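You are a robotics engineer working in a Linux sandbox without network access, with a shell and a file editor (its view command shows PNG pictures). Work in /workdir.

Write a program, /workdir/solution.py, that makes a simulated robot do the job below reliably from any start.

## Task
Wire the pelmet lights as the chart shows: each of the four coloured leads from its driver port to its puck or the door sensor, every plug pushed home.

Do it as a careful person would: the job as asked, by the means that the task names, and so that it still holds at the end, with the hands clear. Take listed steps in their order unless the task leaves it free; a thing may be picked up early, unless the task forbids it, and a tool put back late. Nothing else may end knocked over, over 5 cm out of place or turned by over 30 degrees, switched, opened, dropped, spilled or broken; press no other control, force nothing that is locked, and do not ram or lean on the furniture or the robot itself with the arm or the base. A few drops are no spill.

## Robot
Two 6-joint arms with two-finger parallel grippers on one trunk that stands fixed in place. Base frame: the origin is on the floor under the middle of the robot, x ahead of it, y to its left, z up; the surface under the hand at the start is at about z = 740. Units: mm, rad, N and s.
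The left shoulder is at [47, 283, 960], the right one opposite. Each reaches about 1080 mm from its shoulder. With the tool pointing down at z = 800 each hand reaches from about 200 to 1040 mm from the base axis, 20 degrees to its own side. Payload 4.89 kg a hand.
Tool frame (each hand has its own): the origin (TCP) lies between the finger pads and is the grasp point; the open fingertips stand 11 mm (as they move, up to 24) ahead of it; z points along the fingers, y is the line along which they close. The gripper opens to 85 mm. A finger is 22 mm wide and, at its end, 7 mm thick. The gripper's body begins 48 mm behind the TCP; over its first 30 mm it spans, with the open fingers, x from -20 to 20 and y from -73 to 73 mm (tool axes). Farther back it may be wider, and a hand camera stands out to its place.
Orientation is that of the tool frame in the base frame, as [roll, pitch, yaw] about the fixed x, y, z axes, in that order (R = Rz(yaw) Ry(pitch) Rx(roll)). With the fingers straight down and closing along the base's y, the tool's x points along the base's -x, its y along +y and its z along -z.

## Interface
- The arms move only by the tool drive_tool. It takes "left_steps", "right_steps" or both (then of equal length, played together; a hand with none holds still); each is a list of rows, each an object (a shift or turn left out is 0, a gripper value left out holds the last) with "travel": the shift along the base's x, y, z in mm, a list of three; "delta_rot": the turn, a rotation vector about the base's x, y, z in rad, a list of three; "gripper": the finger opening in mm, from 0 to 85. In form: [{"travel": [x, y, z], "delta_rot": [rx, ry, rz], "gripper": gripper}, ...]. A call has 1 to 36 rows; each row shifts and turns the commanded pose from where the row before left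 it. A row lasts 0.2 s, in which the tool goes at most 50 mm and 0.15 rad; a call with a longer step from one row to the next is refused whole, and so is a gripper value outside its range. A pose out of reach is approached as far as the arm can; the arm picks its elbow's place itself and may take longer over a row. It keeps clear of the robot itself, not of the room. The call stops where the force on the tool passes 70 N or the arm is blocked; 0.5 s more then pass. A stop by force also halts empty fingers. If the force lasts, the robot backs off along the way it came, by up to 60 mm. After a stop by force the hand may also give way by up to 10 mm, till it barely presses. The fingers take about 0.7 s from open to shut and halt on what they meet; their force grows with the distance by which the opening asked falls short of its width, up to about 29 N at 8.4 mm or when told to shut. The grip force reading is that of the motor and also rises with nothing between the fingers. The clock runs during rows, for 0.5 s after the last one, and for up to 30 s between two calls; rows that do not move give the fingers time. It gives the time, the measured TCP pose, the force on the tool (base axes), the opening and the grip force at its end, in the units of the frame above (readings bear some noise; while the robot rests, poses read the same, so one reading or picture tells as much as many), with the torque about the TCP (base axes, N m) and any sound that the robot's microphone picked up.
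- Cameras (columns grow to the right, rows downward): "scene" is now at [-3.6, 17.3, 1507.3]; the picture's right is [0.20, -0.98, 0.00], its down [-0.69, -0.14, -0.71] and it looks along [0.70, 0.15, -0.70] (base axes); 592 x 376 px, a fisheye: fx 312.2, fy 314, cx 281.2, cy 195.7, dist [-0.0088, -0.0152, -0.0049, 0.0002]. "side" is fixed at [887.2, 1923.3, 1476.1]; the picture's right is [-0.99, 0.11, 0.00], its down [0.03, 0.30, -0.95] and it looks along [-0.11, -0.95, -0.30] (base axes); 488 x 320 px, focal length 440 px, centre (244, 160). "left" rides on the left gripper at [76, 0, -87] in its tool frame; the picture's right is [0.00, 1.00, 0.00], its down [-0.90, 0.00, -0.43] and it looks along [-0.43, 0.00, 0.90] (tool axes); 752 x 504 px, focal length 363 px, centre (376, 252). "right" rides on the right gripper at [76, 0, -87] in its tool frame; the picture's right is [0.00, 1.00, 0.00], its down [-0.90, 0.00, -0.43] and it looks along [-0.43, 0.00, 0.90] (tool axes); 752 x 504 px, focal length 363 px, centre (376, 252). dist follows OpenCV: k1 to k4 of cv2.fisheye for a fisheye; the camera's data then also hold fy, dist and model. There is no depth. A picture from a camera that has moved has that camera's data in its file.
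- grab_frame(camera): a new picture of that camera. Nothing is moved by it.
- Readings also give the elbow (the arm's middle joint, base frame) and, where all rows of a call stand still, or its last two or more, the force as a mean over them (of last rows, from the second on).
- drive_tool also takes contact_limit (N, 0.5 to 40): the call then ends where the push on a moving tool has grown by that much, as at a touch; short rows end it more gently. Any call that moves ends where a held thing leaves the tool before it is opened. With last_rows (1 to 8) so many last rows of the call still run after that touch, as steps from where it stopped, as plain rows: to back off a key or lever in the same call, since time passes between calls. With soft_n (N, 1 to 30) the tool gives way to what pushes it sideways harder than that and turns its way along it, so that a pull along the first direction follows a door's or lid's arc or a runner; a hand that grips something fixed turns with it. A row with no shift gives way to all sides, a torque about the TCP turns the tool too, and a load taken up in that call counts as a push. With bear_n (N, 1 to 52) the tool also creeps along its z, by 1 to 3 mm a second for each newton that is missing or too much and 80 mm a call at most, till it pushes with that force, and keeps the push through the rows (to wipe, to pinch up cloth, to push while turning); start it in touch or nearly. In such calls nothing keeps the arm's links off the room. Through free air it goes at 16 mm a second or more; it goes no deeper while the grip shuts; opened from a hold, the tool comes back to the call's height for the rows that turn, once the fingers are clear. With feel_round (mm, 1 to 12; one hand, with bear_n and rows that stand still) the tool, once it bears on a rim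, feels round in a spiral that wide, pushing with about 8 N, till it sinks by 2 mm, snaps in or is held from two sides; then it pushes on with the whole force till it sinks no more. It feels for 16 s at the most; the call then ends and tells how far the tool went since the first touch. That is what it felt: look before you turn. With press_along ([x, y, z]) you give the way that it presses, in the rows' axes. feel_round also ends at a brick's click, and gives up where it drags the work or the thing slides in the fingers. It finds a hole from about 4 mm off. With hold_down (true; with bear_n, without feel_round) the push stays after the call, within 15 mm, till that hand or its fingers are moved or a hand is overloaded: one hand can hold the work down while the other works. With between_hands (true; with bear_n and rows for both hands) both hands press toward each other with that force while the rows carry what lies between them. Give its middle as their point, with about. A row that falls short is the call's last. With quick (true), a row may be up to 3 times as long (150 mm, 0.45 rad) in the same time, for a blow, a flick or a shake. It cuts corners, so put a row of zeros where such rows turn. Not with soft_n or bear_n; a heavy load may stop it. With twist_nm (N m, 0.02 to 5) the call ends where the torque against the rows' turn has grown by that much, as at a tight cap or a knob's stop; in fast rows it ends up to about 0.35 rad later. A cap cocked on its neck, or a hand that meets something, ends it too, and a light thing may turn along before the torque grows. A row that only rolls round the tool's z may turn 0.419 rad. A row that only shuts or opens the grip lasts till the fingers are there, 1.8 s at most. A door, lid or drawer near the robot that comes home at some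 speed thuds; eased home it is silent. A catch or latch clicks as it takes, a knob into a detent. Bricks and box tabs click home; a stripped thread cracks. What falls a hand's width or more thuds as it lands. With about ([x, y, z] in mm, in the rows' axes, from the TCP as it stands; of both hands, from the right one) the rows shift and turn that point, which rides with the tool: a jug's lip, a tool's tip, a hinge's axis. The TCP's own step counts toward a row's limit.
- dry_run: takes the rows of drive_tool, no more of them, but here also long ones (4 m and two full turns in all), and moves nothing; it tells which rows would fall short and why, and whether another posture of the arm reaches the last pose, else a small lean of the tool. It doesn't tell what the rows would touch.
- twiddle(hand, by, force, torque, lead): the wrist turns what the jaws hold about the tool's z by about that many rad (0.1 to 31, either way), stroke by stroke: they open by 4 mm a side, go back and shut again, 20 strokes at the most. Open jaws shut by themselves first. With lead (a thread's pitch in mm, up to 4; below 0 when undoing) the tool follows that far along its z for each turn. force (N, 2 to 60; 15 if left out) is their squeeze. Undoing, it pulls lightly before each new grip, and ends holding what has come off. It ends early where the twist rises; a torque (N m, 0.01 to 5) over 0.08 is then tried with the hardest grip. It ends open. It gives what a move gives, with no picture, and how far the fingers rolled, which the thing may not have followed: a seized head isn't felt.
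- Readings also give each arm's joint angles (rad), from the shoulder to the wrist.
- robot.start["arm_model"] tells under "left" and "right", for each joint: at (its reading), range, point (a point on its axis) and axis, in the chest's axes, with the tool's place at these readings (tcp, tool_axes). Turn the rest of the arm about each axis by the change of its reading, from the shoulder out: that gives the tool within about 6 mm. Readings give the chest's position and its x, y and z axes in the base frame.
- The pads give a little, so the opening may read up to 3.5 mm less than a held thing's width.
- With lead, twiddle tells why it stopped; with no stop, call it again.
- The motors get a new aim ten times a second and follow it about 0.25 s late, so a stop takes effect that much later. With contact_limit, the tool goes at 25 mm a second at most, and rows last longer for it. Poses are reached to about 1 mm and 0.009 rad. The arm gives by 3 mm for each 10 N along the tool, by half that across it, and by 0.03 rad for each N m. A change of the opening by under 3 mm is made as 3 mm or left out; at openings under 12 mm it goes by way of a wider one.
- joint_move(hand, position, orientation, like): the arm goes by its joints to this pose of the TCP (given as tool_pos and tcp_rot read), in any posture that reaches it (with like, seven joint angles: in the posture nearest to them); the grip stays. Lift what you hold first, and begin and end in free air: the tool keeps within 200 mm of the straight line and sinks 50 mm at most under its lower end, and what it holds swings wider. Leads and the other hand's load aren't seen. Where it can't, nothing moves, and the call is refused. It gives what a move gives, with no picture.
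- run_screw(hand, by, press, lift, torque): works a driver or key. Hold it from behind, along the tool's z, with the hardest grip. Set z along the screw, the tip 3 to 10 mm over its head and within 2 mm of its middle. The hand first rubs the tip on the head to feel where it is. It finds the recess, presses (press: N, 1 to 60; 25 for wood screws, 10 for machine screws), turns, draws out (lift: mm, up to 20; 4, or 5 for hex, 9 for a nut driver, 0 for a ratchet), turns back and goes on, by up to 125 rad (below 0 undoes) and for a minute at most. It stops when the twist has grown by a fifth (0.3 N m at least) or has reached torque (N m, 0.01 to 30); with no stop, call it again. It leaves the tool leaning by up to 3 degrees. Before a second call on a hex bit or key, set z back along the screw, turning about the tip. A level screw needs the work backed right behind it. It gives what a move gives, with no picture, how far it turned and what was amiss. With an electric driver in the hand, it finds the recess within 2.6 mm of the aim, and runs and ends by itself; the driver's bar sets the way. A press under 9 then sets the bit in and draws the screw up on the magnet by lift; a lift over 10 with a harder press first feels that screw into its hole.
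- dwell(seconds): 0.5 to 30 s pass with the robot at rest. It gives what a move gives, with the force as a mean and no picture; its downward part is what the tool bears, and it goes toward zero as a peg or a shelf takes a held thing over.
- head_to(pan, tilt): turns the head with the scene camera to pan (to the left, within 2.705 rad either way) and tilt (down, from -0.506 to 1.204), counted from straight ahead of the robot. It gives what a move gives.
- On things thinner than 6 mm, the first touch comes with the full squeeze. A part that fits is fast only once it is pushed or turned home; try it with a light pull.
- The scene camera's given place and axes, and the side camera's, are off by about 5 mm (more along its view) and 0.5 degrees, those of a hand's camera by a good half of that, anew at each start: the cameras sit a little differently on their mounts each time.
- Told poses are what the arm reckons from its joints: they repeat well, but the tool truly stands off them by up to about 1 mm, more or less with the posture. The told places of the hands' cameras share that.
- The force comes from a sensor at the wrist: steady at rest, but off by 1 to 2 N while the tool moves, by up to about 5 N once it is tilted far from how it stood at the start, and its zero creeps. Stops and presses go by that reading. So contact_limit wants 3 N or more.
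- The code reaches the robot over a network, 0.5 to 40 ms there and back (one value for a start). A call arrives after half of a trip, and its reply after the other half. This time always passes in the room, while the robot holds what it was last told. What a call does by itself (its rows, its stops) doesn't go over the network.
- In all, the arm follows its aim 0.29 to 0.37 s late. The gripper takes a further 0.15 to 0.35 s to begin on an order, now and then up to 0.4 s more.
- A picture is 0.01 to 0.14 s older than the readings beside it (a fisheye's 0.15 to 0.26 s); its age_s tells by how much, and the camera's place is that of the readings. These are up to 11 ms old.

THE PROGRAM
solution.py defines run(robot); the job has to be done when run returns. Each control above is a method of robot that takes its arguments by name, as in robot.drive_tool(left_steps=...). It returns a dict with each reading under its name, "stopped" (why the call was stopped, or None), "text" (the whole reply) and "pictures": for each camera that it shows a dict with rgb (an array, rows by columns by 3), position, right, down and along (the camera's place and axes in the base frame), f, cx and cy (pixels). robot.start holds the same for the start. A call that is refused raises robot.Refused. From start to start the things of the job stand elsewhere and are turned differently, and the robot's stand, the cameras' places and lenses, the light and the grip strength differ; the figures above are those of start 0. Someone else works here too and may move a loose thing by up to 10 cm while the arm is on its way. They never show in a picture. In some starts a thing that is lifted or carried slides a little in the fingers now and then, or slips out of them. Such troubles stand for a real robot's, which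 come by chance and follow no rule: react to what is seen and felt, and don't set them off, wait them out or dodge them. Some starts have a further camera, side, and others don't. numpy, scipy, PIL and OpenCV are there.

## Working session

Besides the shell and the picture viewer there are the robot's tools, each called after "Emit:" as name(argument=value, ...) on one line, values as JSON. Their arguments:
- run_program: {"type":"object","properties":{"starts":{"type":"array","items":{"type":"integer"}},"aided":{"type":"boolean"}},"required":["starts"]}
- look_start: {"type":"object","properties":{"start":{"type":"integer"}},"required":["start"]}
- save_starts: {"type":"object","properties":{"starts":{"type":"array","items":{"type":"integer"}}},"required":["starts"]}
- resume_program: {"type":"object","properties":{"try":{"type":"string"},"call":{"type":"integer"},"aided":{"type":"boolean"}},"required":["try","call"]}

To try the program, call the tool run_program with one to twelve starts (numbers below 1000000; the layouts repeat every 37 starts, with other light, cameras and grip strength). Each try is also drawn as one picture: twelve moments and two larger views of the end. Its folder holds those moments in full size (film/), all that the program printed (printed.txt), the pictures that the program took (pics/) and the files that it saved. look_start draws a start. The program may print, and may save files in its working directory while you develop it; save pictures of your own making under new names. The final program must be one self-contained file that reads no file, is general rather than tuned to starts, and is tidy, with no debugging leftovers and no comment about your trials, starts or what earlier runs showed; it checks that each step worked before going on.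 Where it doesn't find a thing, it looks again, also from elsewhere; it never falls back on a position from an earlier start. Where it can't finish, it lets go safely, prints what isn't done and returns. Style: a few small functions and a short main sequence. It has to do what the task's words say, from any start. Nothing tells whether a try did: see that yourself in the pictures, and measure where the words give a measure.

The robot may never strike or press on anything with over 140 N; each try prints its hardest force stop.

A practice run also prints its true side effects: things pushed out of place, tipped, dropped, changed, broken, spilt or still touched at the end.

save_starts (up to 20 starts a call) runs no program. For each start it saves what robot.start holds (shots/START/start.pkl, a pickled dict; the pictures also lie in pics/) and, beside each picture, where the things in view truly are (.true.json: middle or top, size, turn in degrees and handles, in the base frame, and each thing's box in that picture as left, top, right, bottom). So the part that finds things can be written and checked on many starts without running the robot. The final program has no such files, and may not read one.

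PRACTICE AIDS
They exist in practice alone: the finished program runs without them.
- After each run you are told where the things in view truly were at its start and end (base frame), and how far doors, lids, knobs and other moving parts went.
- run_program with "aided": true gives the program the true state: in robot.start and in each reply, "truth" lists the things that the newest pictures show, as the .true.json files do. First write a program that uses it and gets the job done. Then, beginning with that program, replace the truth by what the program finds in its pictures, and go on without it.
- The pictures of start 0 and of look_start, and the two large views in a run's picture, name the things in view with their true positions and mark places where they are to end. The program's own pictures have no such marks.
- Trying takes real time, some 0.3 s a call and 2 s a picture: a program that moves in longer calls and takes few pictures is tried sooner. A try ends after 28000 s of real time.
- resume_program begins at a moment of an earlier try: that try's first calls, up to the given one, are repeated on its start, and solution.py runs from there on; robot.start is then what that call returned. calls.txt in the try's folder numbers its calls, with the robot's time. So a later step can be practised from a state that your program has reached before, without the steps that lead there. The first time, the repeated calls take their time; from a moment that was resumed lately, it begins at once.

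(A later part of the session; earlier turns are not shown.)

```bash
cd /workdir; cat src/p1*.py src/p2*.py
```

```text
"""Wires the pelmet lights: four coloured leads, each from its driver port to its puck or the door sensor.

A plug is gripped where it lies with the hand leaning over its cord. A quarter turn of the hand stands it
upright, and it is pushed into its socket from the front of the board. Units: mm, rad, N.
"""
import copy
import itertools

import cv2
import numpy as np
from scipy import ndimage
from scipy.optimize import least_squares
from scipy.spatial import KDTree
from scipy.spatial.transform import Rotation

UP = np.array([0.0, 0.0, 1.0])
TABLE = 740.0
REACH = 803.0

# The board's frame: x towards the chart, y to the left, z up from the table; the origin lies in front of the
# driver's middle, in line with the pucks' sockets.
SOCKETS = {
    "puck 1": (0, 280, 37), "puck 2": (0, 170, 37), "puck 3": (0, -170, 37), "door sensor": (0, -280, 37),
    "port 1": (29, 60, 47), "port 2": (29, 20, 47), "port 3": (29, -20, 47), "door port": (29, -60, 47),
}
# The board and what stands on it, as boxes: near, far, right, left, top.
FITTINGS = [(-22, 107, -340, 340, 18), (2, 82, -370, 370, 15), (12, 67, -83, 83, 47)]
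FITTINGS += [(near, far, y - half, y + half, 37) for y in (280, 170, -170, -280)
             for near, far, half in ((-14, 28, 16), (24, 93, 35))]

# The chart: each lead's left and right socket.
WIRING = {"black": ("port 3", "puck 3"), "green": ("puck 2", "port 2"),
          "blue": ("puck 1", "port 1"), "red": ("door port", "door sensor")}

# The hand camera's place in the tool's frame, and a line of sight that passes clear above the fingers.
CAMERA = np.array([76.0, 0.0, -87.0])
SIGHT = np.array([-0.25, 0.0, 0.968])
FINGER_ROW = 312


class Trouble(Exception):
    """A step did not work."""


def colour_for(socket):
    return next(colour for colour, sockets in WIRING.items() if socket in sockets)


def unit(vector):
    return vector / np.linalg.norm(vector, axis=-1, keepdims=True)


def level(azimuth):
    return np.array([np.cos(azimuth), np.sin(azimuth), 0.0])


def azimuth_of(vector):
    return np.arctan2(vector[1], vector[0]) % (2 * np.pi)


def turn_between(start, end):
    """The shortest turn about the vertical from one direction to another."""
    return (azimuth_of(end) - azimuth_of(start) + np.pi) % (2 * np.pi) - np.pi


def tool_axes(heading, tilt):
    """The jaws close level; the camera's side faces `heading`, and the fingers point that way by `tilt`."""
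    x = level(heading) * np.cos(tilt) + UP * np.sin(tilt)
    z = level(heading) * np.sin(tilt) - UP * np.cos(tilt)
    return np.stack([x, np.cross(z, x), z], axis=1)


def raised(pose, height):
    return pose[0] + height * UP, pose[1], pose[2]


def hand_points(pose, opening):
    """Points on the outside of the hand and the wrist."""
    z = np.arange(23.5, -240, -4.0)
    beyond = np.interp(-z, (-24, -5, 13, 26, 45, 66, 85, 150, 170), (7.5, 10, 16, 32, 45, 57, 35, 35, 55))
    half = np.interp(-z, (-5, 26, 45, 66, 85, 150, 170), (11, 14, 20, 20, 38, 38, 60))
    local = [np.stack([x * half, side * (opening / 2 + y * beyond), z], axis=1)
             for x in (-1, 0, 1) for side in (-1, 1) for y in (0, 0.5, 1)]
    return pose[0] + np.vstack(local) @ tool_axes(*pose[1:]).T


class View:
    """A hand camera's picture. `mount` corrects the camera's told shift, turn and focal length."""

    def __init__(self, picture, mount, wood=None):
        self.picture, self.rgb = picture, picture["rgb"]
        self.tints = None if wood is None else tints(self.rgb, wood)
        self.free = np.zeros(self.rgb.shape[:2], np.float32)
        self.free[:FINGER_ROW] = 1
        told = np.stack([picture["right"], picture["down"], picture["along"]], axis=1)
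        self.origin = picture["position"] + told @ mount[:3]
        self.axes = told @ Rotation.from_rotvec(mount[3:6]).as_matrix()
        self.focal = picture["f"] * (1 + mount[6])
        self.centre = np.array([picture["cx"], picture["cy"]])

    def pixel(self, points):
        local = (points - self.origin) @ self.axes
        return self.centre + self.focal * local[..., :2] / np.maximum(local[..., 2:], 1.0)

    def at_height(self, point, z):
        """Where the line of sight through `point` has the height z."""
        return self.origin + (point - self.origin) * (z - self.origin[2]) / (point[..., 2:] - self.origin[2])

    def sample(self, image, points):
        """The values of `image` at a grid of points."""
        columns, rows = np.moveaxis(self.pixel(points).astype(np.float32), -1, 0)
        return cv2.remap(image, columns, rows, cv2.INTER_LINEAR)


def grid(middle, half_x, half_y, step):
    """A level grid of points round `middle`."""
    x, y = np.meshgrid(np.arange(-half_x, half_x + step / 2, step), np.arange(-half_y, half_y + step / 2, step),
                       indexing="ij")
    return middle + np.stack([x, y, np.zeros_like(x)], axis=-1)


class Arm:
    """One arm with its camera. A pose is (position, heading, tilt), as in tool_axes."""

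    def __init__(self, robot, name):
        self.robot, self.name = robot, name
        self.side = 1 if name == "left" else -1
        self.reading = robot.start
        self.mount, self.wood = np.zeros(7), None
        self.heard = ""
        self.shoulder = np.add(robot.start["chest position"], robot.start["arm_model"][name]["point"][0])

    def read(self, key):
        return np.array(self.reading[f"{self.name}_{key}"], float)

    @property
    def position(self):
        return self.read("tool_pos")

    @property
    def axes(self):
        return Rotation.from_euler("xyz", self.read("tcp_rot")).as_matrix()

    @property
    def pose(self):
        x, y, z = self.axes.T
        return self.position, np.arctan2(y[0], -y[1]) % (2 * np.pi), np.arctan2(x[2], -z[2])

    def stretch(self, pose):
        """How far the pose puts the forearm's end from the shoulder, and the bearing of the arm."""
        position, heading, tilt = pose
        fingers = tool_axes(heading, tilt)[:, 2]
        wrist = position - 242 * fingers - self.shoulder
        bearing = np.arctan2(wrist[1], wrist[0]) + self.side * np.arcsin(134 / max(np.hypot(*wrist[:2]), 134))
        forearm_end = wrist - 100 * unit(np.cross(fingers, level(bearing + np.pi / 2)))
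        return np.hypot(forearm_end @ level(bearing), forearm_end[2]), bearing

    def reaches(self, pose, spare=5):
        """Whether the pose leaves the elbow bent and the last joint short of its stops."""
        stretch, bearing = self.stretch(pose)
        return stretch < REACH - spare and abs(pose[1] - np.pi - bearing) < 2.5 and abs(pose[1] - np.pi) < 2.8

    def drawn_in(self, pose):
        """The pose, shifted towards the shoulder if it is too far out."""
        position, heading, tilt = pose
        for _ in range(3):
            stretch, bearing = self.stretch((position, heading, tilt))
            position = position - level(bearing) * max(stretch - REACH, 0.0)
        return position, heading, tilt

    def drive(self, rows, **options):
        """Plays rows, and notes what is heard meanwhile."""
        for first in range(0, len(rows), 36):
            try:
                self.reading = self.robot.drive_tool(**{f"{self.name}_steps": rows[first:first + 36]}, **options)
            except self.robot.Refused as refusal:
                raise Trouble(f"a move of the {self.name} hand was refused: {refusal}")
            self.heard += f" {self.reading.get('heard') or ''}"
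            if self.reading["stopped"]:
                raise Trouble(self.reading["stopped"])

    def rows(self, poses, step):
        """Rows that lead through the poses, in lines as straight as the arm's reach allows."""
        rows, start, position, axes = [], np.hstack(self.pose), self.position, self.axes
        for pose in poses:
            change = np.hstack(pose) - start
            count = int(max(np.linalg.norm(change[:3]) / step, np.linalg.norm(change[3:]) / 0.13)) + 1
            for now in start + np.outer(np.arange(1, count + 1) / count, change):
                travel = self.drawn_in((now[:3], *now[3:]))[0] - position
                turn = Rotation.from_matrix(tool_axes(*now[3:]) @ axes.T).as_rotvec()
                parts = int(max(np.linalg.norm(travel) / 49.5, np.linalg.norm(turn) / 0.148)) + 1
                rows += [{"travel": (travel / parts).tolist(), "delta_rot": (turn / parts).tolist()}] * parts
                position, axes = position + travel, tool_axes(*now[3:])
            start = start + change
        return rows

    def move(self, *poses, step=45.0, opening=None, **options):
        """Goes through the poses in free air and comes to rest at the last."""
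        rows = self.rows(poses, step) + [{}]
        if opening is not None:
            rows[0] = {**rows[0], "gripper": float(opening)}
        self.drive(rows, **options)
        if np.linalg.norm(self.position - poses[-1][0]) > 12:
            raise Trouble(f"the {self.name} hand did not get where it was sent")

    def grip(self, opening):
        self.drive([{"gripper": float(opening)}])

    def look(self):
        return View(self.robot.grab_frame(camera=self.name)["pictures"][self.name], self.mount, self.wood)


def look_at(arm, target, distance, heading=np.pi, tilt=0.25, board=None):
    """Takes a picture of `target` from that distance, with the hand turned as nearly so as there is room."""
    changes = itertools.product(np.arange(-1.0, 1.01, 0.1), np.arange(-0.6, 0.61, 0.05))
    for turn, lean in sorted(changes, key=lambda change: np.hypot(change[0], 2 * change[1])):
        axes = tool_axes(heading + turn, tilt + lean)
        pose = (target - axes @ (CAMERA + SIGHT * distance), heading + turn, tilt + lean)
        if abs(pose[2]) < 0.9 and arm.reaches(pose) and (board is None or board.room(pose, 85) > 60):
            arm.move(pose, opening=85)
            return arm.look()
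    raise Trouble(f"the {arm.name} hand cannot reach a place to look from")


def park(arm):
    """Takes a hand up and to its own side, out of the other's way."""
    position, heading, tilt = arm.pose
    rest = np.array([500.0, 520.0 * arm.side, TABLE + 330])
    if np.linalg.norm(position - rest) > 20:
        above = np.array([position[0], position[1], max(position[2], TABLE + 260)])
        arm.move((above, heading, tilt), (rest, np.pi, 0.0))


class Board:
    """The pelmet board, placed by (x, y, z, yaw), with the sockets that hold a plug and those where it is home."""

    def __init__(self, place):
        self.origin, self.yaw = np.array(place[:3], float), place[3]
        self.axes = Rotation.from_euler("z", self.yaw).as_matrix()
        self.filled, self.home = set(), set()

    def world(self, local):
        return self.origin + np.asarray(local, float) @ self.axes.T

    def local(self, world):
        return (world - self.origin) @ self.axes

    def socket(self, name):
        return self.world(SOCKETS[name])

    def clearance(self, points):
        """How far points lie above the table, the board with its fittings and plugs, and the chart."""
        u, v, z = np.moveaxis(self.local(points), -1, 0)
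        ground = np.clip((u - 112) * 2.7, 0, 275)
        plugs = [(x - 7, x + 7, y - 7, y + 7, top + 45) for x, y, top in map(SOCKETS.get, self.filled)]
        for near, far, right, left, top in FITTINGS + plugs:
            ground = np.maximum(ground, top * ((u > near - 4) & (u < far + 4) & (v > right - 4) & (v < left + 4)))
        return z - ground

    def room(self, pose, opening):
        return self.clearance(hand_points(pose, opening)).min()

    def empty(self, colour):
        return [name for name in WIRING[colour] if name not in self.filled]


def dark_spots(view, points, step):
    """The middles of the small dark spots on a light ground, on a level grid of points."""
    grey = view.sample(view.rgb.astype(np.float32).mean(axis=2), points)
    size = int(7.5 / step)
    radius = np.hypot(*np.mgrid[-size:size + 1, -size:size + 1]) * step
    ring = ((radius > 6) & (radius <= 7.5)).astype(np.uint8)
    smooth = cv2.GaussianBlur(grey, (0, 0), 1 / step)
    around = cv2.erode(smooth, ring)
    contrast = (around - smooth) / (around + 20)
    peaks = (contrast > 0.25) & (contrast == ndimage.maximum_filter(contrast, 2 * size))
    spots = []
    for i, j in np.argwhere(peaks[size:-size, size:-size]):
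        window = np.s_[i:i + 2 * size + 1, j:j + 2 * size + 1]
        weight = np.maximum(0.85 * around[i + size, j + size] - grey[window], 0) * (radius < 5.5)
        spots.append(np.tensordot(weight, points[window], 2) / weight.sum())
    return np.reshape(spots, (-1, 3))


def match_board(views):
    """The board whose pattern of sockets fits the dark spots in the views, or None."""
    area = grid(np.array([800.0, 0.0, TABLE + 43]), 260, 620, 1.0)
    seen = [(view, dark_spots(view, area, 1.0)) for view in views]
    layout = np.array(list(SOCKETS.values()), float)
    spots = np.array([np.vstack([view.at_height(found, TABLE + z) for view, found in seen]) for z in layout[:, 2]])
    if spots.shape[1] < 6:
        return None
    best, least = None, 8 * 12.0
    for yaw in np.arange(-0.5, 0.51, 0.02):
        turned = Board((0, 0, 0, yaw)).world(layout)
        votes = spots - turned[:, None]
        misses = np.linalg.norm(votes.reshape(-1, 1, 1, 3) - votes, axis=-1).min(axis=2)
        costs = np.minimum(misses, 12).sum(axis=1)
        k = costs.argmin()
        if costs[k] < least and (misses[k] < 12).sum() >= 6:
            best, least = Board((*votes.reshape(-1, 3)[k], yaw)), costs[k]
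    return best


def find_board(arms):
    """Looks for the board, first from where the hands stand and then from other places."""
    board = match_board([arm.look() for arm in arms])
    for x in (850, 720, 950):
        board = board or match_board([look_at(arm, np.array([x, 190.0 * arm.side, TABLE]), 420, tilt=-0.1)
                                      for arm in arms])
    if board is None:
        raise Trouble("the board was not found")
    return board


def sight_sockets(arm, board):
    """Views the sockets from several sides; returns (picture, socket, pixel) for each one seen."""
    sightings = []
    for y, turn, tilt in ((170, 0.0, 0.2), (200, 1.3, 0.5), (100, 1.0, -0.1), (40, 0.0, -0.5),
                          (100, -1.0, -0.1), (120, -1.3, 0.5)):
        view = look_at(arm, board.world((0, y * arm.side, 43)), 240, np.pi + board.yaw + turn * arm.side, tilt)
        for name in SOCKETS:
            socket = board.socket(name)
            if np.linalg.norm(socket - view.origin) < 380:
                spots = dark_spots(view, grid(socket, 20, 20, 0.33), 0.33)
                if len(spots) == 1:
                    sightings.append((view.picture, name, view.pixel(spots[0])))
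    park(arm)
    return sightings


def calibrate(arms, board):
    """Finds the board's exact place together with how each hand's camera really sits."""
    sightings = [sight_sockets(arm, board) for arm in arms]
    log('sightings', [len(s) for s in sightings])
    if min(map(len, sightings)) < 12:
        raise Trouble("too few sockets were seen")
    spread = np.tile([3, 3, 3, 0.006, 0.006, 0.006, 0.005], 2)

    def errors(guess):
        placed, mounts = Board(guess[:4]), (guess[4:] * spread).reshape(2, 7)
        return np.concatenate([View(picture, mount).pixel(placed.socket(name)) - pixel
                               for mount, seen in zip(mounts, sightings) for picture, name, pixel in seen]
                              + [guess[4:]])

    fit = least_squares(errors, np.r_[board.origin, board.yaw, np.zeros(14)], loss="soft_l1", x_scale="jac")
    log('residual', float(np.median(np.abs(fit.fun))))
    if np.median(np.abs(fit.fun)) > 1.5:
        raise Trouble("the sockets seen do not fit the board")
    for arm, mount in zip(arms, (fit.x[4:] * spread).reshape(2, 7)):
        arm.mount = mount
    return Board(fit.x[:4])


def learn_wood(arm, board):
    """Notes the colour that the table has in this hand's camera."""
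    view = look_at(arm, board.world((-70, 270 * arm.side, 0)), 370, np.pi + board.yaw)
    table = grid(board.world((-110, 270 * arm.side, 0)), 70, 200, 4)
    arm.wood = np.median(view.sample(view.rgb, table), axis=(0, 1))
    park(arm)
```

```bash
cd /workdir; cat src/p3.py src/p4.py
```

```text
def ramp(value, width):
    return np.clip(0.5 + value / width, 0, 1)


def tints(rgb, wood):
    """For each lead, how much each pixel looks like it; colours are taken relative to the table's wood."""
    smooth = cv2.GaussianBlur(rgb.astype(np.float32), (0, 0), 0.7)
    r, g, b = np.moveaxis(np.log((smooth + 8) / (wood + 8)).astype(np.float32), -1, 0)
    maps = {"red": ramp(r - g - 0.42, 0.5),
            "green": ramp(g - r - 0.48, 0.5) * ramp(g - b + 0.25, 0.3),
            "blue": ramp(b - g - 0.55, 0.4) * ramp(g - r - 0.25, 0.3)}
    coloured = cv2.dilate(np.maximum.reduce(list(maps.values())), np.ones((3, 3)))
    dark = ramp(0.8 * np.minimum(b - r - 0.3, 0.2) - np.maximum(r, -1.15) - 0.75, 0.5)
    sheen = ramp(b - r - 0.36, 0.12) * ramp(-r - 0.3, 0.3) * cv2.morphologyEx(dark, cv2.MORPH_CLOSE, np.ones((11, 11)))
    return {**maps, "black": np.maximum(dark, sheen) * (1 - coloured)}


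def plug_outline():
    """Points just inside (+1) and outside (-1) a plug's outline: (along, across, bulge, margin, sign)."""
    half = [(along, across, 0, 0, sign) for along in (-10, -5, 0, 5, 10)
            for across, sign in ((2, 1), (4.8, 1), (7.3, -1), (9, -1))]
    half += [(13.5, across, bulge, -1.4 * sign, sign) for across, bulge in ((2, 5.6), (4, 4.4)) for sign in (1, -1)]
    half += [(along, across, 0, 0, sign) for along in (-17, -21) for across, sign in ((2, 1), (5.3, -1))]
    half += [(along, across, 0, 0, sign) for along in (-27, -33) for across, sign in ((0.3, 1), (4, -1))]
    half += [(13.5, 2, 6, margin, -1) for margin in (5, 9, 13)]
    return np.vstack([half, np.multiply(half, (1, -1, 1, 1, 1))]).T


OUTLINE = plug_outline()


def plug_match(view, colour, middles, axes):
    """How well plugs with these barrel middles and pin directions fit the view, from 0 to 1."""
    along, across, bulge, margin, sign = OUTLINE[..., None]
    sight = unit(middles - view.origin)
    sideways = unit(np.cross(axes, sight))
    forward = np.cross(sight, sideways)
    end_on = np.abs(np.sum(axes * sight, axis=1))[:, None, None]
    points = (middles[:, None] + along * axes[:, None] + across * sideways[:, None]
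              + (bulge * end_on + margin) * forward[:, None])
    values = view.sample(view.free, points) * (view.sample(view.tints[colour], points) - 0.5)
    return values[:, sign[:, 0] > 0].mean(axis=1) - values[:, sign[:, 0] < 0].mean(axis=1)


class Plug:
    """A plug: its barrel's middle, the way its pin points, and how well it fits the pictures."""

    def __init__(self, colour, middle, axis, match=0.0):
        self.colour, self.middle, self.axis, self.match = colour, middle, unit(axis), match

    def fitted(self, views):
        """The plug near this one that best fits the views, found by an ever narrower random search."""
        random = np.random.default_rng(0)
        mean, spread = np.r_[self.middle, self.axis], np.diag(np.repeat([3.0, 0.15], 3) ** 2)
        for _ in range(14):
            middles, axes = np.hsplit(random.multivariate_normal(mean, spread, 300), 2)
            axes = unit(axes)
            matches = np.mean([plug_match(view, self.colour, middles, axes) for view in views], axis=0)
            best = np.hstack([middles, axes])[np.argsort(0.1 * np.abs(axes[:, 2]) - matches)[:40]]
            mean, spread = best.mean(axis=0), 0.3 * spread + 0.8 * np.cov(best.T)
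        match = min(plug_match(view, self.colour, mean[None, :3], unit(mean[None, 3:]))[0] for view in views)
        return Plug(self.colour, mean[:3], mean[3:], match)


def find_plugs(views, colour, area):
    """The plugs of one colour that all the views show over a level grid of points, the clearest first."""
    first = views[0]
    thick = cv2.GaussianBlur(first.sample(first.tints[colour] * first.free, area), (0, 0), 3.0)
    peaks = np.argwhere((thick > 0.58) & (thick == ndimage.maximum_filter(thick, 21)))
    heights, azimuths, slopes = (part.ravel() for part in np.meshgrid(
        TABLE + np.arange(6, 110, 4), np.arange(0, 2 * np.pi, 0.2), (0.0, -0.6, -1.5)))
    axes = unit(np.stack([np.cos(azimuths), np.sin(azimuths), slopes], axis=1))
    plugs = []
    for i, j in peaks:
        middles = first.at_height(area[i, j], heights[:, None])
        matches = sum(plug_match(view, colour, middles, axes) for view in views)
        starts = {np.argmax(matches), np.argmax(matches * (slopes == 0))}
        plug = max((Plug(colour, middles[k], axes[k]).fitted(views) for k in starts), key=lambda plug: plug.match)
        if plug.match > 0.55:
            plugs.append(plug)
    return plugs


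def distinct(plugs):
    """The plugs, the clearest first, without those that were found twice."""
    plugs = sorted(plugs, key=lambda plug: -plug.match)
    return [plug for k, plug in enumerate(plugs)
            if all(other.colour != plug.colour or np.linalg.norm(plug.middle - other.middle) > 18 for other in plugs[:k])]


def lead_at(views, colour, points):
    """Whether all the views show that lead at each of a grid of points."""
    return np.min([view.sample(view.tints[colour] * view.free, points) for view in views], axis=0) > 0.35


def cord_stretches(views, board, colour, middle):
    """Straight stretches of a lead round `middle`, as (point, level direction)."""
    layers = [grid(np.r_[middle[:2], TABLE + z], 150, 150, 2.0) for z in np.arange(2, 150, 2.5)]
    points = np.vstack([layer[lead_at(views, colour, layer)] for layer in layers])
    points = points[board.clearance(points) > 0]
    stretches = []
    for point in points[np.unique((points // 8), axis=0, return_index=True)[1]]:
        near = points[np.linalg.norm(points - point, axis=1) < 13]
        if len(near) >= 12:
            spreads, ways = np.linalg.eigh(np.cov(near[:, :2].T))
            if spreads[1] > max(25, 4 * spreads[0]):
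                stretches.append((near.mean(axis=0), np.r_[ways[:, 1], 0.0]))
    return stretches


def height_in_socket(view, board, name):
    """How far the plug in a socket stands above its seat, or None if none is seen there."""
    gaps = np.arange(-3.0, 12.0, 0.25)
    middles = board.socket(name) + np.outer(gaps + BARREL, UP)
    matches = plug_match(view, colour_for(name), middles, np.tile(-UP, (len(gaps), 1)))
    log('   seat', name, float(gaps[matches.argmax()]), float(matches.max()))
    return gaps[matches.argmax()] if matches.max() > 0.4 else None

LEAN = np.pi / 6
UPRIGHT = LEAN - np.pi / 2
HOLD = np.array([-1.0, 0.0, 24.25])
BARREL = 13.5
PIN = {"red": 14.0, "green": 9.0, "blue": 9.0, "black": 9.0}
GRASP_OPENING, PINCH_OPENING = 22, 18
PINCH_HEIGHT = TABLE + 24.5
LANE, SPAN = -125.0, 228.0
THINNEST, THICKEST = 9.0, 14.5
PECKS = [(u, 0) for u in (0, 2, -2, 4, -4, 6, -6, 8, -8)] + [(u, v) for u in (1, -1, 3, -3) for v in (2, -2)]


def grasp_pose(plug, lean=LEAN):
    heading, tilt = azimuth_of(plug.axis), lean + np.arcsin(plug.axis[2])
    return plug.middle - tool_axes(heading, tilt) @ HOLD, heading, tilt


def upright_pose(board, local, turn=0.0):
    """The pose in which the held plug stands upright with its barrel's end at this place on the board."""
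    heading = np.pi + board.yaw + turn
    return board.world(local) + BARREL * UP - tool_axes(heading, UPRIGHT) @ HOLD, heading, UPRIGHT


def socket_pose(board, name, offset=(0, 0, 0)):
    return upright_pose(board, np.add(SOCKETS[name], offset))


def lying(board, colour, u, v, way):
    """A plug that lies on the table along the board and points to the left (way 1) or to the right (-1)."""
    return Plug(colour, np.r_[board.world((u, v, 0))[:2], TABLE + 6], way * board.axes[:, 1])


def trailing(board, colour, anchor, u, way):
    """The free plug of a lead that arches out of the socket `anchor`, as it comes to rest by itself."""
    x, y, _ = SOCKETS[anchor]
    v = y + way * np.sqrt(SPAN ** 2 - (u - x) ** 2)
    heading = board.yaw + np.arctan2(v - y, u - x) + way * 0.45
    return Plug(colour, lying(board, colour, u, v, way).middle, level(heading))


def press(arm, depth):
    """Sends the hand slowly down; its springiness turns what is blocked into about 1.5 N a millimetre."""
    count = int(abs(depth) / 2) + 1
    arm.drive([{"travel": [0.0, 0.0, -depth / count]}] * count)


def take(arm, pose, opening, thinnest):
    """Comes down on the pose and grips something that is at least that thick, and no thicker than a plug."""
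    arm.move(arm.drawn_in(raised(pose, max(TABLE + 230 - pose[0][2], 60))), opening=opening)
    arm.move(arm.drawn_in(raised(pose, 60)), raised(pose, 12))
    arm.move(pose, step=6)
    snap(arm, 'down')
    if arm.position[2] > pose[0][2] + 3.0:
        raise Trouble("the fingers came down on something")
    arm.grip(0)
    log('  grip', float(arm.read('opening')), arm.position - pose[0], arm.read('ft_force'))
    if not thinnest < arm.read("opening") < THICKEST:
        raise Trouble("the grip missed")


def set_down(arm, pose):
    arm.move(arm.drawn_in(raised(pose, 50)), step=25)
    arm.move(raised(pose, 2), step=15)
    arm.grip(GRASP_OPENING)
    arm.move(arm.drawn_in(raised(pose, 120)), step=25)


def bear(arm, zero, force):
    """Presses down, or eases off, till the hand bears that force or a plug clicks."""
    for _ in range(3):
        missing = force - (arm.read("ft_force")[2] - zero)
        if abs(missing) < 2 or (missing > 0 and "snap" in arm.heard):
            return
        press(arm, missing / 1.6)
        log('    bear', force, float(arm.position[2]), arm.read('ft_force')[2] - zero, arm.heard)


def push_home(arm, board, name, zero, forces):
    """Pushes the gripped plug till it clicks or the fingers slide down it. In case it leans, it is rocked too.

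    The rocking hand dips only as far as keeps the forearm off the table.
    """
    lowest = arm.position[2] - 13
    for force in forces:
        if arm.position[2] > lowest:
            bear(arm, zero, force)
        dip = np.clip((arm.position[2] - TABLE - 57) / 290, 0.0, 0.12)
        for turn in np.diff([0.0, -dip / 2, -dip, 0.06, 0.12, 0.0]):
            if "snap" not in arm.heard and arm.position[2] > lowest:
                count = int(abs(turn) / 0.031) + 1
                arm.drive([{"delta_rot": (board.axes[:, 1] * turn / count).tolist()}] * count,
                          about=(board.socket(name) - arm.position).tolist())
                log('    rock', turn, float(arm.position[2]), arm.read('ft_force')[2] - zero, arm.heard)
    bear(arm, zero, 0)


def peck(arm, pose, depth):
    """Presses down from the pose; returns the force that was read in free air."""
    arm.move(pose, step=10)
    arm.heard, zero = "", arm.read("ft_force")[2]
    press(arm, depth)
    return zero


def feel_top(arm, pose):
    """Lowers the held plug from the pose till it touches; returns the hand's height there."""
    zero = peck(arm, pose, 4)
    for _ in range(8):
        press(arm, 3)
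        if arm.read("ft_force")[2] - zero > 6:
            top = arm.position[2]
            log('  top', float(top - pose[0][2] + 14), arm.read('ft_force')[2] - zero)
            press(arm, -9)
            return top
    raise Trouble("the plug did not touch the socket")


def enter_socket(arm, board, name):
    """Feels the socket's top beside its hole, then tries spots till the pin sinks below that, and pushes."""
    colour = colour_for(name)
    if arm.read("opening") < THINNEST:
        raise Trouble(f"the {colour} plug slipped out of the fingers")
    top = feel_top(arm, socket_pose(board, name, (0, 7, PIN[colour] + 14)))
    height = top + 3.5 - socket_pose(board, name)[0][2]
    for u, v in PECKS:
        zero = peck(arm, socket_pose(board, name, (u, v, height)), 10)
        log('  peck', u, v, float(arm.position[2] - top), arm.read('ft_force'))
        if arm.position[2] < top - 1.5:
            push_home(arm, board, name, zero, [18])
            log('  sunk', float(arm.position[2] - top), 'snap' in arm.heard)
            if "snap" in arm.heard or arm.position[2] > top - 16:
                return
            break
        press(arm, -10)
    snap(arm, 'nohole')
    raise Trouble(f"the {colour} plug did not find the hole of {name}")


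def push_by_collar(arm, board, name, forces):
    """Grips a plug that stands in its socket by the collar, behind its barrel, where it can be pushed harder."""
    arm.move(socket_pose(board, name, (6, 0, 27)), step=10)
    arm.heard, zero = "", arm.read("ft_force")[2]
    arm.grip(0)
    log('  collar', float(arm.read('opening')))
    if arm.read("opening") > 2:
        push_home(arm, board, name, zero, forces)


def stand_back(board, name, aside=0.0):
    """A pose in front of a socket from which the hand's camera sees the plug in it."""
    return socket_pose(board, name, (-110, aside, 55))


def release(arm, board, name):
    """Lets go of the plug in a socket, notes whether it has clicked, and backs away."""
    if "snap" in arm.heard:
        board.home.add(name)
    arm.grip(GRASP_OPENING)
    position, heading, tilt = arm.pose
    arm.move((position + board.axes @ (-40, 0, 15), heading, tilt), step=15)


def make_sure(arm, board, name):
    """Looks whether a socket holds its plug, and pushes that on if it has not clicked or stands proud."""
    board.filled.discard(name)
    for aside, forces in ((0, [24, 34]), (30, [24, 34]), (-30, [34, 45])):
        arm.move(stand_back(board, name, aside), opening=GRASP_OPENING)
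        view = arm.look()
        keep('seat', [view], arm, name)
        gap = height_in_socket(view, board, name)
        if gap is not None:
            board.filled.add(name)
            if name in board.home and gap < 3.3:
                return
            push_by_collar(arm, board, name, [22] if name in board.home else forces)
            release(arm, board, name)
    board.home &= board.filled


def plug_in(arm, board, job):
    """Picks the job's plug up and pushes it home. If that fails, the plug is laid down again."""
    front = upright_pose(board, (-70, SOCKETS[job.socket][1], 85))
    grasp = job.grasp(arm, 0)
    take(arm, grasp, GRASP_OPENING, THINNEST)
    try:
        arm.move(*map(arm.drawn_in, [raised(grasp, 45)] + job.path()), front, step=20)
        enter_socket(arm, board, job.socket)
    except Trouble:
        if arm.read("opening") > THINNEST:
            arm.move(raised(arm.pose, 40), front, step=20)
            set_down(arm, arm.drawn_in(job.resting_pose() or grasp))
        raise
    release(arm, board, job.socket)
    make_sure(arm, board, job.socket)
```

```bash
cd /workdir; cat src/p5.py src/dbg.py ed.py
```

```text
def is_loose(board, plug):
    """Whether this is neither a plug that stands in a socket, nor the cord above one, nor the black door sensor."""
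    u, v, _ = board.local(plug.middle)
    sensor = plug.colour == "black" and 22 < u < 82 and abs(v + 280) < 22
    return not sensor and board.clearance(plug.middle) > -14 and all(
        np.linalg.norm((plug.middle - board.socket(name))[:2]) > 16 for name in board.filled)


def settled(plug):
    """The plug, put to rest on the table if it lies so within what the cameras can tell."""
    slope = plug.axis[2] if plug.axis[2] < -0.1 else 0.0
    height = TABLE + 6 - BARREL * slope
    if plug.middle[2] < height + 3.5 and -0.4 < plug.axis[2] < 0.17:
        return Plug(plug.colour, np.r_[plug.middle[:2], height], np.r_[plug.axis[:2], slope], plug.match)
    return plug


def survey(arms, board, u, turn):
    """Each hand views its half of the table twice; returns the pairs of views and the loose plugs in them."""
    pairs, plugs = [], []
    for arm in arms:
        middle = board.world((u, 250 * arm.side, 6))
        heading = np.pi + board.yaw + turn * arm.side
        pairs.append([look_at(arm, middle, 380, heading, tilt, board) for tilt in (0.25, -0.15)])
        keep('survey', pairs[-1], arm)
        park(arm)
        for colour in filter(board.empty, WIRING):
            plugs += find_plugs(pairs[-1], colour, grid(middle, 190, 350, 1.0))
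    return pairs, [settled(plug) for plug in distinct(plugs) if is_loose(board, plug)]


def close_views(arm, board, target):
    return [look_at(arm, target, 320, np.pi + board.yaw + turn * arm.side, tilt, board)
            for turn, tilt in ((0.0, -0.4), (0.9, -0.3), (0.0, 0.2))][::-1]


def crowding(views, board, colour, pose, opening):
    """How much of the other loose leads lies where the fingertips would close."""
    x, y, z = np.mgrid[-13:14:2, -opening / 2 - 10:opening / 2 + 11:2, -10:27:2].reshape(3, 14, -1)
    points = pose[0] + np.stack([x, y, z], axis=-1) @ tool_axes(*pose[1:]).T
    return sum(np.sum(lead_at(views, other, points) & (points[..., 2] > TABLE))
               for other in WIRING if other != colour and board.empty(other))


def lead_pieces(pairs, board, colour):
    """The unbroken pieces of a lead that the survey shows on the table, each as an array of points."""
    area = board.world(grid(np.array([-60.0, 0.0, 3.0]), 140, 600, 1.0))
    halves = [view.sample(view.tints[colour] * view.free, area) * (side * board.local(area)[..., 1] > -15)
              for (view, _), side in zip(pairs, (1, -1))]
    seen = (np.maximum(*halves) > 0.3) & (board.clearance(area) > 0)
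    count, labels, stats, _ = cv2.connectedComponentsWithStats(seen.astype(np.uint8))
    return [area[labels == k] for k in range(1, count) if stats[k, cv2.CC_STAT_AREA] > 40]


def snag(plug, pieces):
    """How far from the plug another lead lies over its cord. The farther, the likelier it is dragged along."""
    rest = [piece for piece in pieces[plug.colour] if np.linalg.norm(piece - plug.middle, axis=1).min() > 10]
    others = [piece for colour in pieces if colour != plug.colour for piece in pieces[colour]]
    if not rest or not others:
        return 0.0
    points = np.vstack(rest)
    touching = points[KDTree(np.vstack(others)).query(points)[0] < 5]
    return np.linalg.norm(touching - plug.middle, axis=1).max(initial=0.0)


def loose_end(board, colour, pieces):
    """Stands in for a plug that is nowhere to be seen: the foremost bit of its cord, if that is."""
    if not pieces:
        return []
    points = max(pieces, key=len)
    end = points[board.local(points)[:, 0].argmin()]
    near = points[np.linalg.norm(points - end, axis=1) < 40]
    return [Plug(colour, end + 3 * UP, end - near.mean(axis=0))]


class Job:
    """A loose plug and its socket. Of a loose lead, a plug that points to the left gets the left socket."""

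    def __init__(self, board, plug):
        self.board, self.plug, empty = board, plug, board.empty(plug.colour)
        self.first = len(empty) == 2
        self.socket = empty[int(self.first and plug.axis @ board.axes[:, 1] < 0)]
        self.way = 1 if self.socket == WIRING[plug.colour][0] else -1

    def path(self):
        """Poses that peel a loose lead off the table and lay it out again beside the socket."""
        (u, start, _), end = self.board.local(self.plug.middle), SOCKETS[self.socket][1]
        u = np.clip(u, LANE, -80)
        stations = [(u, start, 150, 180), (u, start, 200, 280),
                    (LANE, end, 215, 280), (LANE, end, 70, 180), (LANE, end, -10, 95)]
        return [upright_pose(self.board, (u, v - self.way * back, z), -self.way * np.pi / 2)
                for u, v, back, z in stations if self.first]

    def grasp(self, arm, spare=5):
        """The pose in which this hand takes the plug, leaning less at the end of its reach; None if it cannot."""
        if arm.reaches(socket_pose(self.board, self.socket)) and all(
                arm.reaches(pose, -30) for pose in self.path()):
            for less in (0.0, 0.05, 0.1, 0.15):
                pose = grasp_pose(self.plug, LEAN - less)
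                if arm.reaches(pose, spare) and self.board.room(pose, GRASP_OPENING) > 0:
                    return pose
        return None

    def hand(self, arms, spare=5):
        """The hand that can most easily pick up the plug and take it to the socket, if there is one."""
        ends = grasp_pose(self.plug), socket_pose(self.board, self.socket)
        return min((arm for arm in arms if self.grasp(arm, spare)), default=None,
                   key=lambda arm: max(arm.stretch(pose)[0] for pose in ends))

    def awkwardness(self, arms, pairs, opening=GRASP_OPENING, spare=5):
        """0 if the plug can be picked up at once; more if it is crowded by other leads or hard to reach."""
        arm, usual = self.hand(arms, spare), grasp_pose(self.plug)
        crowd = max(crowding(pair, self.board, self.plug.colour, usual, opening) for pair in pairs)
        return min(crowd, 200) + (80 * (usual[2] - self.grasp(arm, spare)[2]) if arm else 300)

    def sequel(self):
        """The job that is expected to follow when this is a lead's first plug."""
        board = copy.deepcopy(self.board)
        board.filled.add(self.socket)
        return Job(board, trailing(board, self.plug.colour, self.socket, LANE + 30, -self.way))

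    def resting_pose(self):
        """Where the plug of a loose lead is laid down if it does not go in."""
        v = SOCKETS[self.socket][1] + 50 * self.way
        return grasp_pose(lying(self.board, self.plug.colour, LANE, v, self.way)) if self.first else None

    def spots(self):
        """Places to which the plug could be moved."""
        colour, lanes = self.plug.colour, np.arange(-160, -69, 10)
        if not self.first:
            return [trailing(self.board, colour, WIRING[colour][self.way > 0], u, self.way) for u in lanes]
        places = np.clip(self.board.local(self.plug.middle)[1] + self.way * np.arange(20, 200, 30), -500, 500)
        return [lying(self.board, colour, u, v, self.way) for u in lanes[::2] for v in places]


def best_pinch(arm, board, views, plug):
    """A pose from which the fingers can pinch the plug from above, else its cord; None if there is no room."""
    places = [(plug.middle, plug.axis)] if plug.match > 0 else []
    places += [(point, way) for point, way in cord_stretches(views, board, plug.colour, plug.middle)
               if np.linalg.norm(point - plug.middle) > 38]
    best, least = None, np.inf
    for point, way in places:
        heading = np.pi / 2 + (azimuth_of(way) - np.pi / 2) % np.pi
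        pose = np.r_[point[:2], max(point[2] + 14.5, PINCH_HEIGHT)], heading, 0.0
        cost = np.linalg.norm(point - plug.middle)
        if cost < least and arm.reaches(pose) and board.room(pose, PINCH_OPENING) > 0:
            cost += 5 * crowding(views, board, plug.colour, pose, PINCH_OPENING)
            if cost < least:
                best, least = pose, cost
    log('  pinch', best and board.local(best[0]), float(least))
    return best


def carried(pinch, plug, spot):
    """Where the pinching hand has to go to take the plug to the spot, without winding the cord round a finger."""
    cord = level(pinch[1])
    cord = cord * np.sign(cord @ (plug.middle + 10 * plug.axis - pinch[0]))
    turn = turn_between(cord, spot.axis) + np.clip(turn_between(plug.axis, cord), -0.7, 0.7)
    turn = np.clip(turn, -1.8, 1.8)
    position = spot.middle + Rotation.from_euler("z", turn).apply(pinch[0] - plug.middle)
    return np.r_[position[:2], max(position[2], PINCH_HEIGHT)], pinch[1] + turn, 0.0


def lay_clear(arm, arms, job, pinch, pairs):
    """Moves a plug that cannot be picked up where it lies to a place where it can."""
    board, plug, (position, heading, _) = job.board, job.plug, pinch
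    plans = []
    for spot in job.spots():
        shift = np.linalg.norm(spot.middle - plug.middle)
        cost = 0.1 * shift + 3 * max(25 - shift, 0) + 0.2 * abs(board.local(spot.middle)[0] - LANE)
        cost += Job(board, spot).awkwardness(arms, pairs, 50, 20)
        for half_turns in (0, -1, 1):
            pinch = position, heading + half_turns * np.pi, 0.0
            goal = carried(pinch, plug, spot)
            if arm.reaches(pinch) and arm.reaches(goal):
                plans.append((cost + abs(pinch[1] + goal[1] - 2 * np.pi), pinch, goal, spot))
    if not plans:
        raise Trouble(f"the {arm.name} hand cannot take the {plug.colour} plug to a clear place")
    cost, pinch, goal, spot = min(plans, key=lambda plan: plan[0])
    log('  lay', spot, float(cost))
    take(arm, pinch, PINCH_OPENING, 1.0)
    arm.move(arm.drawn_in(raised(pinch, 50)), arm.drawn_in(raised(goal, 50)), step=20, contact_limit=10)
    set_down(arm, raised(goal, max(-board.room(goal, GRASP_OPENING), 0.0)))


def rake(arm, board, plug):
    """Draws a lead towards the table's front, with the shut fingertips pressed on its cord."""
    stroke = board.axes[:, 0] * -min(board.local(plug.middle)[0] - LANE + 25, 60)
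    for back in range(0, 13, 2):
        start = plug.middle - 50 * level(azimuth_of(plug.axis)) + board.axes @ (-back, 0, 19.5)
        poses = [(start + stroke * part, np.pi + board.yaw, 0.0) for part in np.linspace(0, 1, 5)]
        if all(arm.reaches(pose) and board.room(pose, 0) > 0 for pose in poses):
            log('  RAKE', board.local(start))
            arm.move(arm.drawn_in(raised(poses[0], 200)), opening=0)
            arm.move(raised(poses[0], 35))
            top = feel_top(arm, raised(poses[0], 15))
            peck(arm, raised(poses[0], top + 3 - start[2]), 7)
            arm.drive([{"travel": (stroke / 15).tolist()}] * 15)
            press(arm, -10)
            return
    raise Trouble(f"there is no room to get at the {plug.colour} lead")


def work_on(arms, job, pairs, tries):
    """Looks closely at the job's plug; plugs it in, or first moves it to where it can be picked up."""
    board, above = job.board, (job.plug.middle + 20 * UP, np.pi, 0.0)
    arm = job.hand(arms) or min(arms, key=lambda arm: arm.stretch(above)[0])
    views = close_views(arm, board, job.plug.middle)
    keep('close', views, arm, job.plug)
    if job.plug.match > 0:
        job = Job(board, settled(job.plug.fitted(views)))
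        log(' close', arm.name, job.plug, 'awk', int(job.awkwardness([arm], [views], spare=0)), 'room', float(board.room(grasp_pose(job.plug), GRASP_OPENING)), [a.stretch(grasp_pose(job.plug))[0] for a in arms])
        if job.plug.match < 0.45:
            raise Trouble(f"the {job.plug.colour} plug is no longer where it was seen")
        if job.awkwardness([arm], [views], spare=0) < (5, 30, 250, 0)[tries % 4]:
            plug_in(arm, board, job)
            return
    pinch = best_pinch(arm, board, views, job.plug)
    if pinch and tries % 4 != 2:
        lay_clear(arm, arms, job, pinch, pairs)
    else:
        rake(arm, board, job.plug)


def find_work(arms, board):
    """Views the table, from elsewhere too if the plug that is due is not seen; returns views, plugs and cords."""
    if len(board.filled) == len(SOCKETS):
        return [], [], {}
    begun = [colour for colour in WIRING if len(board.empty(colour)) == 1]
    for u, turn in ((-60, 0.0), (60, 0.0), (-110, 0.6)):
        pairs, plugs = survey(arms, board, u, turn)
        log('T%d' % arms[1].reading['time'], plugs)
        pieces = {colour: lead_pieces(pairs, board, colour) for colour in filter(board.empty, WIRING)}
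        if any(plug.colour in begun or not begun for plug in plugs):
            return pairs, plugs, pieces
    for colour in begun or pieces:
        plugs += loose_end(board, colour, pieces[colour])
    return pairs, plugs, pieces


def choose_job(arms, board, pairs, plugs, pieces, tried):
    """Picks a plug: first that of a half-wired lead, else one of a lead that lies free and on top."""
    def cost(job):
        earlier = tried[job.socket]
        in_vain = sum(np.linalg.norm(plug.middle - job.plug.middle) < 15 for plug in earlier)
        total = 400 * (len(earlier) // 4) + 200 * in_vain + 600 * max(0.75 - job.plug.match, 0)
        total += job.awkwardness(arms, pairs)
        if job.first:
            sequel = job.sequel()
            total += 1000 + 2 * snag(job.plug, pieces)
            total += 0.15 * sequel.awkwardness(arms, pairs, 70) + 300 * (sequel.hand(arms, 25) is None)
            log('    opt', job.plug, job.socket, job.awkwardness(arms, pairs), sequel.awkwardness(arms, pairs, 70), sequel.hand(arms, 25) is None, int(snag(job.plug, pieces)))
        return total

    return min((Job(board, plug) for plug in plugs), key=cost)


def let_go(arms):
    for arm in arms:
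        if arm.read("opening") < GRASP_OPENING - 3:
            arm.grip(GRASP_OPENING)
        park(arm)


def inspect(arms, board):
    """Looks at every socket once more, each hand on its own side; returns whether all is as it was thought."""
    thought = set(board.filled)
    for arm in arms:
        names = [name for name in SOCKETS if SOCKETS[name][1] * arm.side > 0]
        names.sort(key=lambda name: -abs(SOCKETS[name][1]))
        arm.move(raised(stand_back(board, names[0]), 120))
        for name in names:
            make_sure(arm, board, name)
        park(arm)
    return board.filled == thought


def wire(arms, board):
    """Works on one plug after the other, looking at the table anew each time, till no loose one is left."""
    tried = {name: [] for name in SOCKETS}
    for _ in range(30):
        try:
            let_go(arms)
            pairs, plugs, pieces = find_work(arms, board)
            if plugs:
                job = choose_job(arms, board, pairs, plugs, pieces, tried)
                log('JOB', job.plug.colour, job.socket, 'first' if job.first else 'second')
                tried[job.socket].append(job.plug)
                work_on(arms, job, pairs, len(tried[job.socket]) - 1)
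            elif inspect(arms, board):
                return
        except Trouble as trouble:
            print("Setback:", trouble)


def set_up(arms):
    """Finds the board and gets to know the cameras; returns None if that keeps failing."""
    for _ in range(3):
        try:
            board = find_board(arms)
            let_go(arms)
            board = calibrate(arms, board)
            DBG.update(arms=arms, board=board)
            for arm in arms:
                learn_wood(arm, board)
            return board
        except Trouble as trouble:
            print("Setback:", trouble)
    return None


def finish(arms, home):
    """Takes the hands clear and tells what is not done."""
    for arm in arms:
        try:
            let_go([arm])
        except Trouble as trouble:
            print("Setback:", trouble)
    for name in sorted(set(SOCKETS) - home):
        print(f"Not done: no {colour_for(name)} plug has clicked home in {name}.")
    print(f"{len(home)} of {len(SOCKETS)} plugs are home.")


def run(robot):
    arms = [Arm(robot, "left"), Arm(robot, "right")]
    board = set_up(arms)
    if board:
        wire(arms, board)
    finish(arms, board.home if board else set())

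import pickle, time, sys, os
np.set_printoptions(precision=1,suppress=True,linewidth=200)
DBG={'n':0,'board':None,'robot':None}
def fmt(x):
    if isinstance(x,Plug):
        l=DBG['board'].local(x.middle) if x.middle[2]>500 else x.middle
        return '%s(%.1f,%.1f,%.1f az%.0f p%.0f m%.2f)'%(x.colour,*l,np.degrees(azimuth_of(x.axis)),np.degrees(np.arcsin(x.axis[2])),x.match)
    if isinstance(x,list): return '['+' '.join(map(fmt,x))+']'
    if isinstance(x,float): return '%.2f'%x
    return str(x).strip()
LOG=open('log.txt','w',buffering=1) if os.getcwd()!='/workdir' else sys.stdout
import builtins
def log(*a): builtins.print(*map(fmt,a),file=LOG)
def print(*a): log(*a); builtins.print(*[str(x)[:150] for x in a][:4])
def summary(arms,board):
    print('filled',len(board.filled),'missing',set(SOCKETS)-board.home)
    for a in arms:
        v=look_at(a,board.world((10,150*a.side,70)),380,np.pi,-0.6); keep('final',[v],a); park(a)
def snap(arm,tag,cams=None):
    DBG['n']+=1
    for c in cams or (arm.name,):
        cv2.imwrite('s%03d_%s_%s.jpg'%(DBG['n'],tag,c),arm.robot.grab_frame(camera=c)['pictures'][c]['rgb'][...,::-1])
def truth(reply):
    b=DBG['board']; return [(t['name'].split()[0],b.local(np.array(t['centre'])).round(0),t.get('yaw'),t.get('tilt')) for t in reply.get('truth') or [] if t['name'].endswith('plug')]
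def tlog(robot,tag,colours,cams=('scene',)):
    for c in cams:
        r=robot.grab_frame(camera=c); DBG['n']+=1
        cv2.imwrite('s%03d_%s_%s.jpg'%(DBG['n'],tag,c),r['pictures'][c]['rgb'][...,::-1])
        log('   true',tag,*['%s%s y%s t%s'%t for t in truth(r) if t[0] in colours])
def _look(self):
    r=self.robot.grab_frame(camera=self.name); DBG['truth']=r.get('truth')
    return View(r['pictures'][self.name],self.mount,self.wood)
Arm.look=_look
def keep(tag,views,arm,extra=None):
    DBG['n']+=1
    pickle.dump({'truth':DBG.get('truth'),'pics':[v.picture for v in views],'mounts':[a.mount for a in DBG['arms']],'woods':[a.wood for a in DBG['arms']],'arm':arm.name,'position':arm.position,'axes':arm.axes,'board':np.r_[DBG['board'].origin,DBG['board'].yaw],'filled':set(DBG['board'].filled),'extra':extra.__dict__ if hasattr(extra,'__dict__') else extra},open('k%03d_%s.pkl'%(DBG['n'],tag),'wb'))
    for i,v in enumerate(views): cv2.imwrite('s%03d_%s_%d.jpg'%(DBG['n'],tag,i),v.rgb[...,::-1])
_move=Arm.move
def _dmove(self,*poses,**k):
    p0=self.pose
    try: return _move(self,*poses,**k)
    except Trouble:
        print('MOVE FAILED',self.name,'from',np.hstack(p0),'via',[np.hstack(p) for p in poses],[self.reaches(p) for p in poses],'at',np.hstack(self.pose),self.read('joint angles'),self.read('ft_force'),self.reading['stopped'],[l for l in self.reading['text'].split('\n') if l.split(':')[0] not in self.reading]); raise
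Arm.move=_dmove
def resume(robot,run,k=0):
    import glob
    d=pickle.load(open(sorted(glob.glob('/workdir/runs/%s/k*.pkl'%run))[k],'rb'))
    s0=pickle.load(open('/workdir/shots/0/start.pkl','rb'))
    for key in('arm_model','chest position'): robot.start.setdefault(key,s0[key])
    arms=[Arm(robot,'left'),Arm(robot,'right')]; DBG['arms']=arms
    for a,m,w in zip(arms,d['mounts'],d['woods']): a.mount,a.wood=m,w
    DBG['board']=Board(d['board']); DBG['board'].filled=set(d['filled']); DBG['board'].home=set(d['filled'])
    return arms,DBG['board']
def sub(path,a,b):
    s=open(path).read(); assert s.count(a)==1,(path,a,s.count(a)); open(path,'w').write(s.replace(a,b))
def swap(path,start,end,new):
    s=open(path).read(); i=s.index(start); j=s.index(end,i) if end else len(s); open(path,'w').write(s[:i]+new+s[j:])
p1,p2,p3,p4,p5=['src/p%d.py'%i for i in range(1,6)]
```

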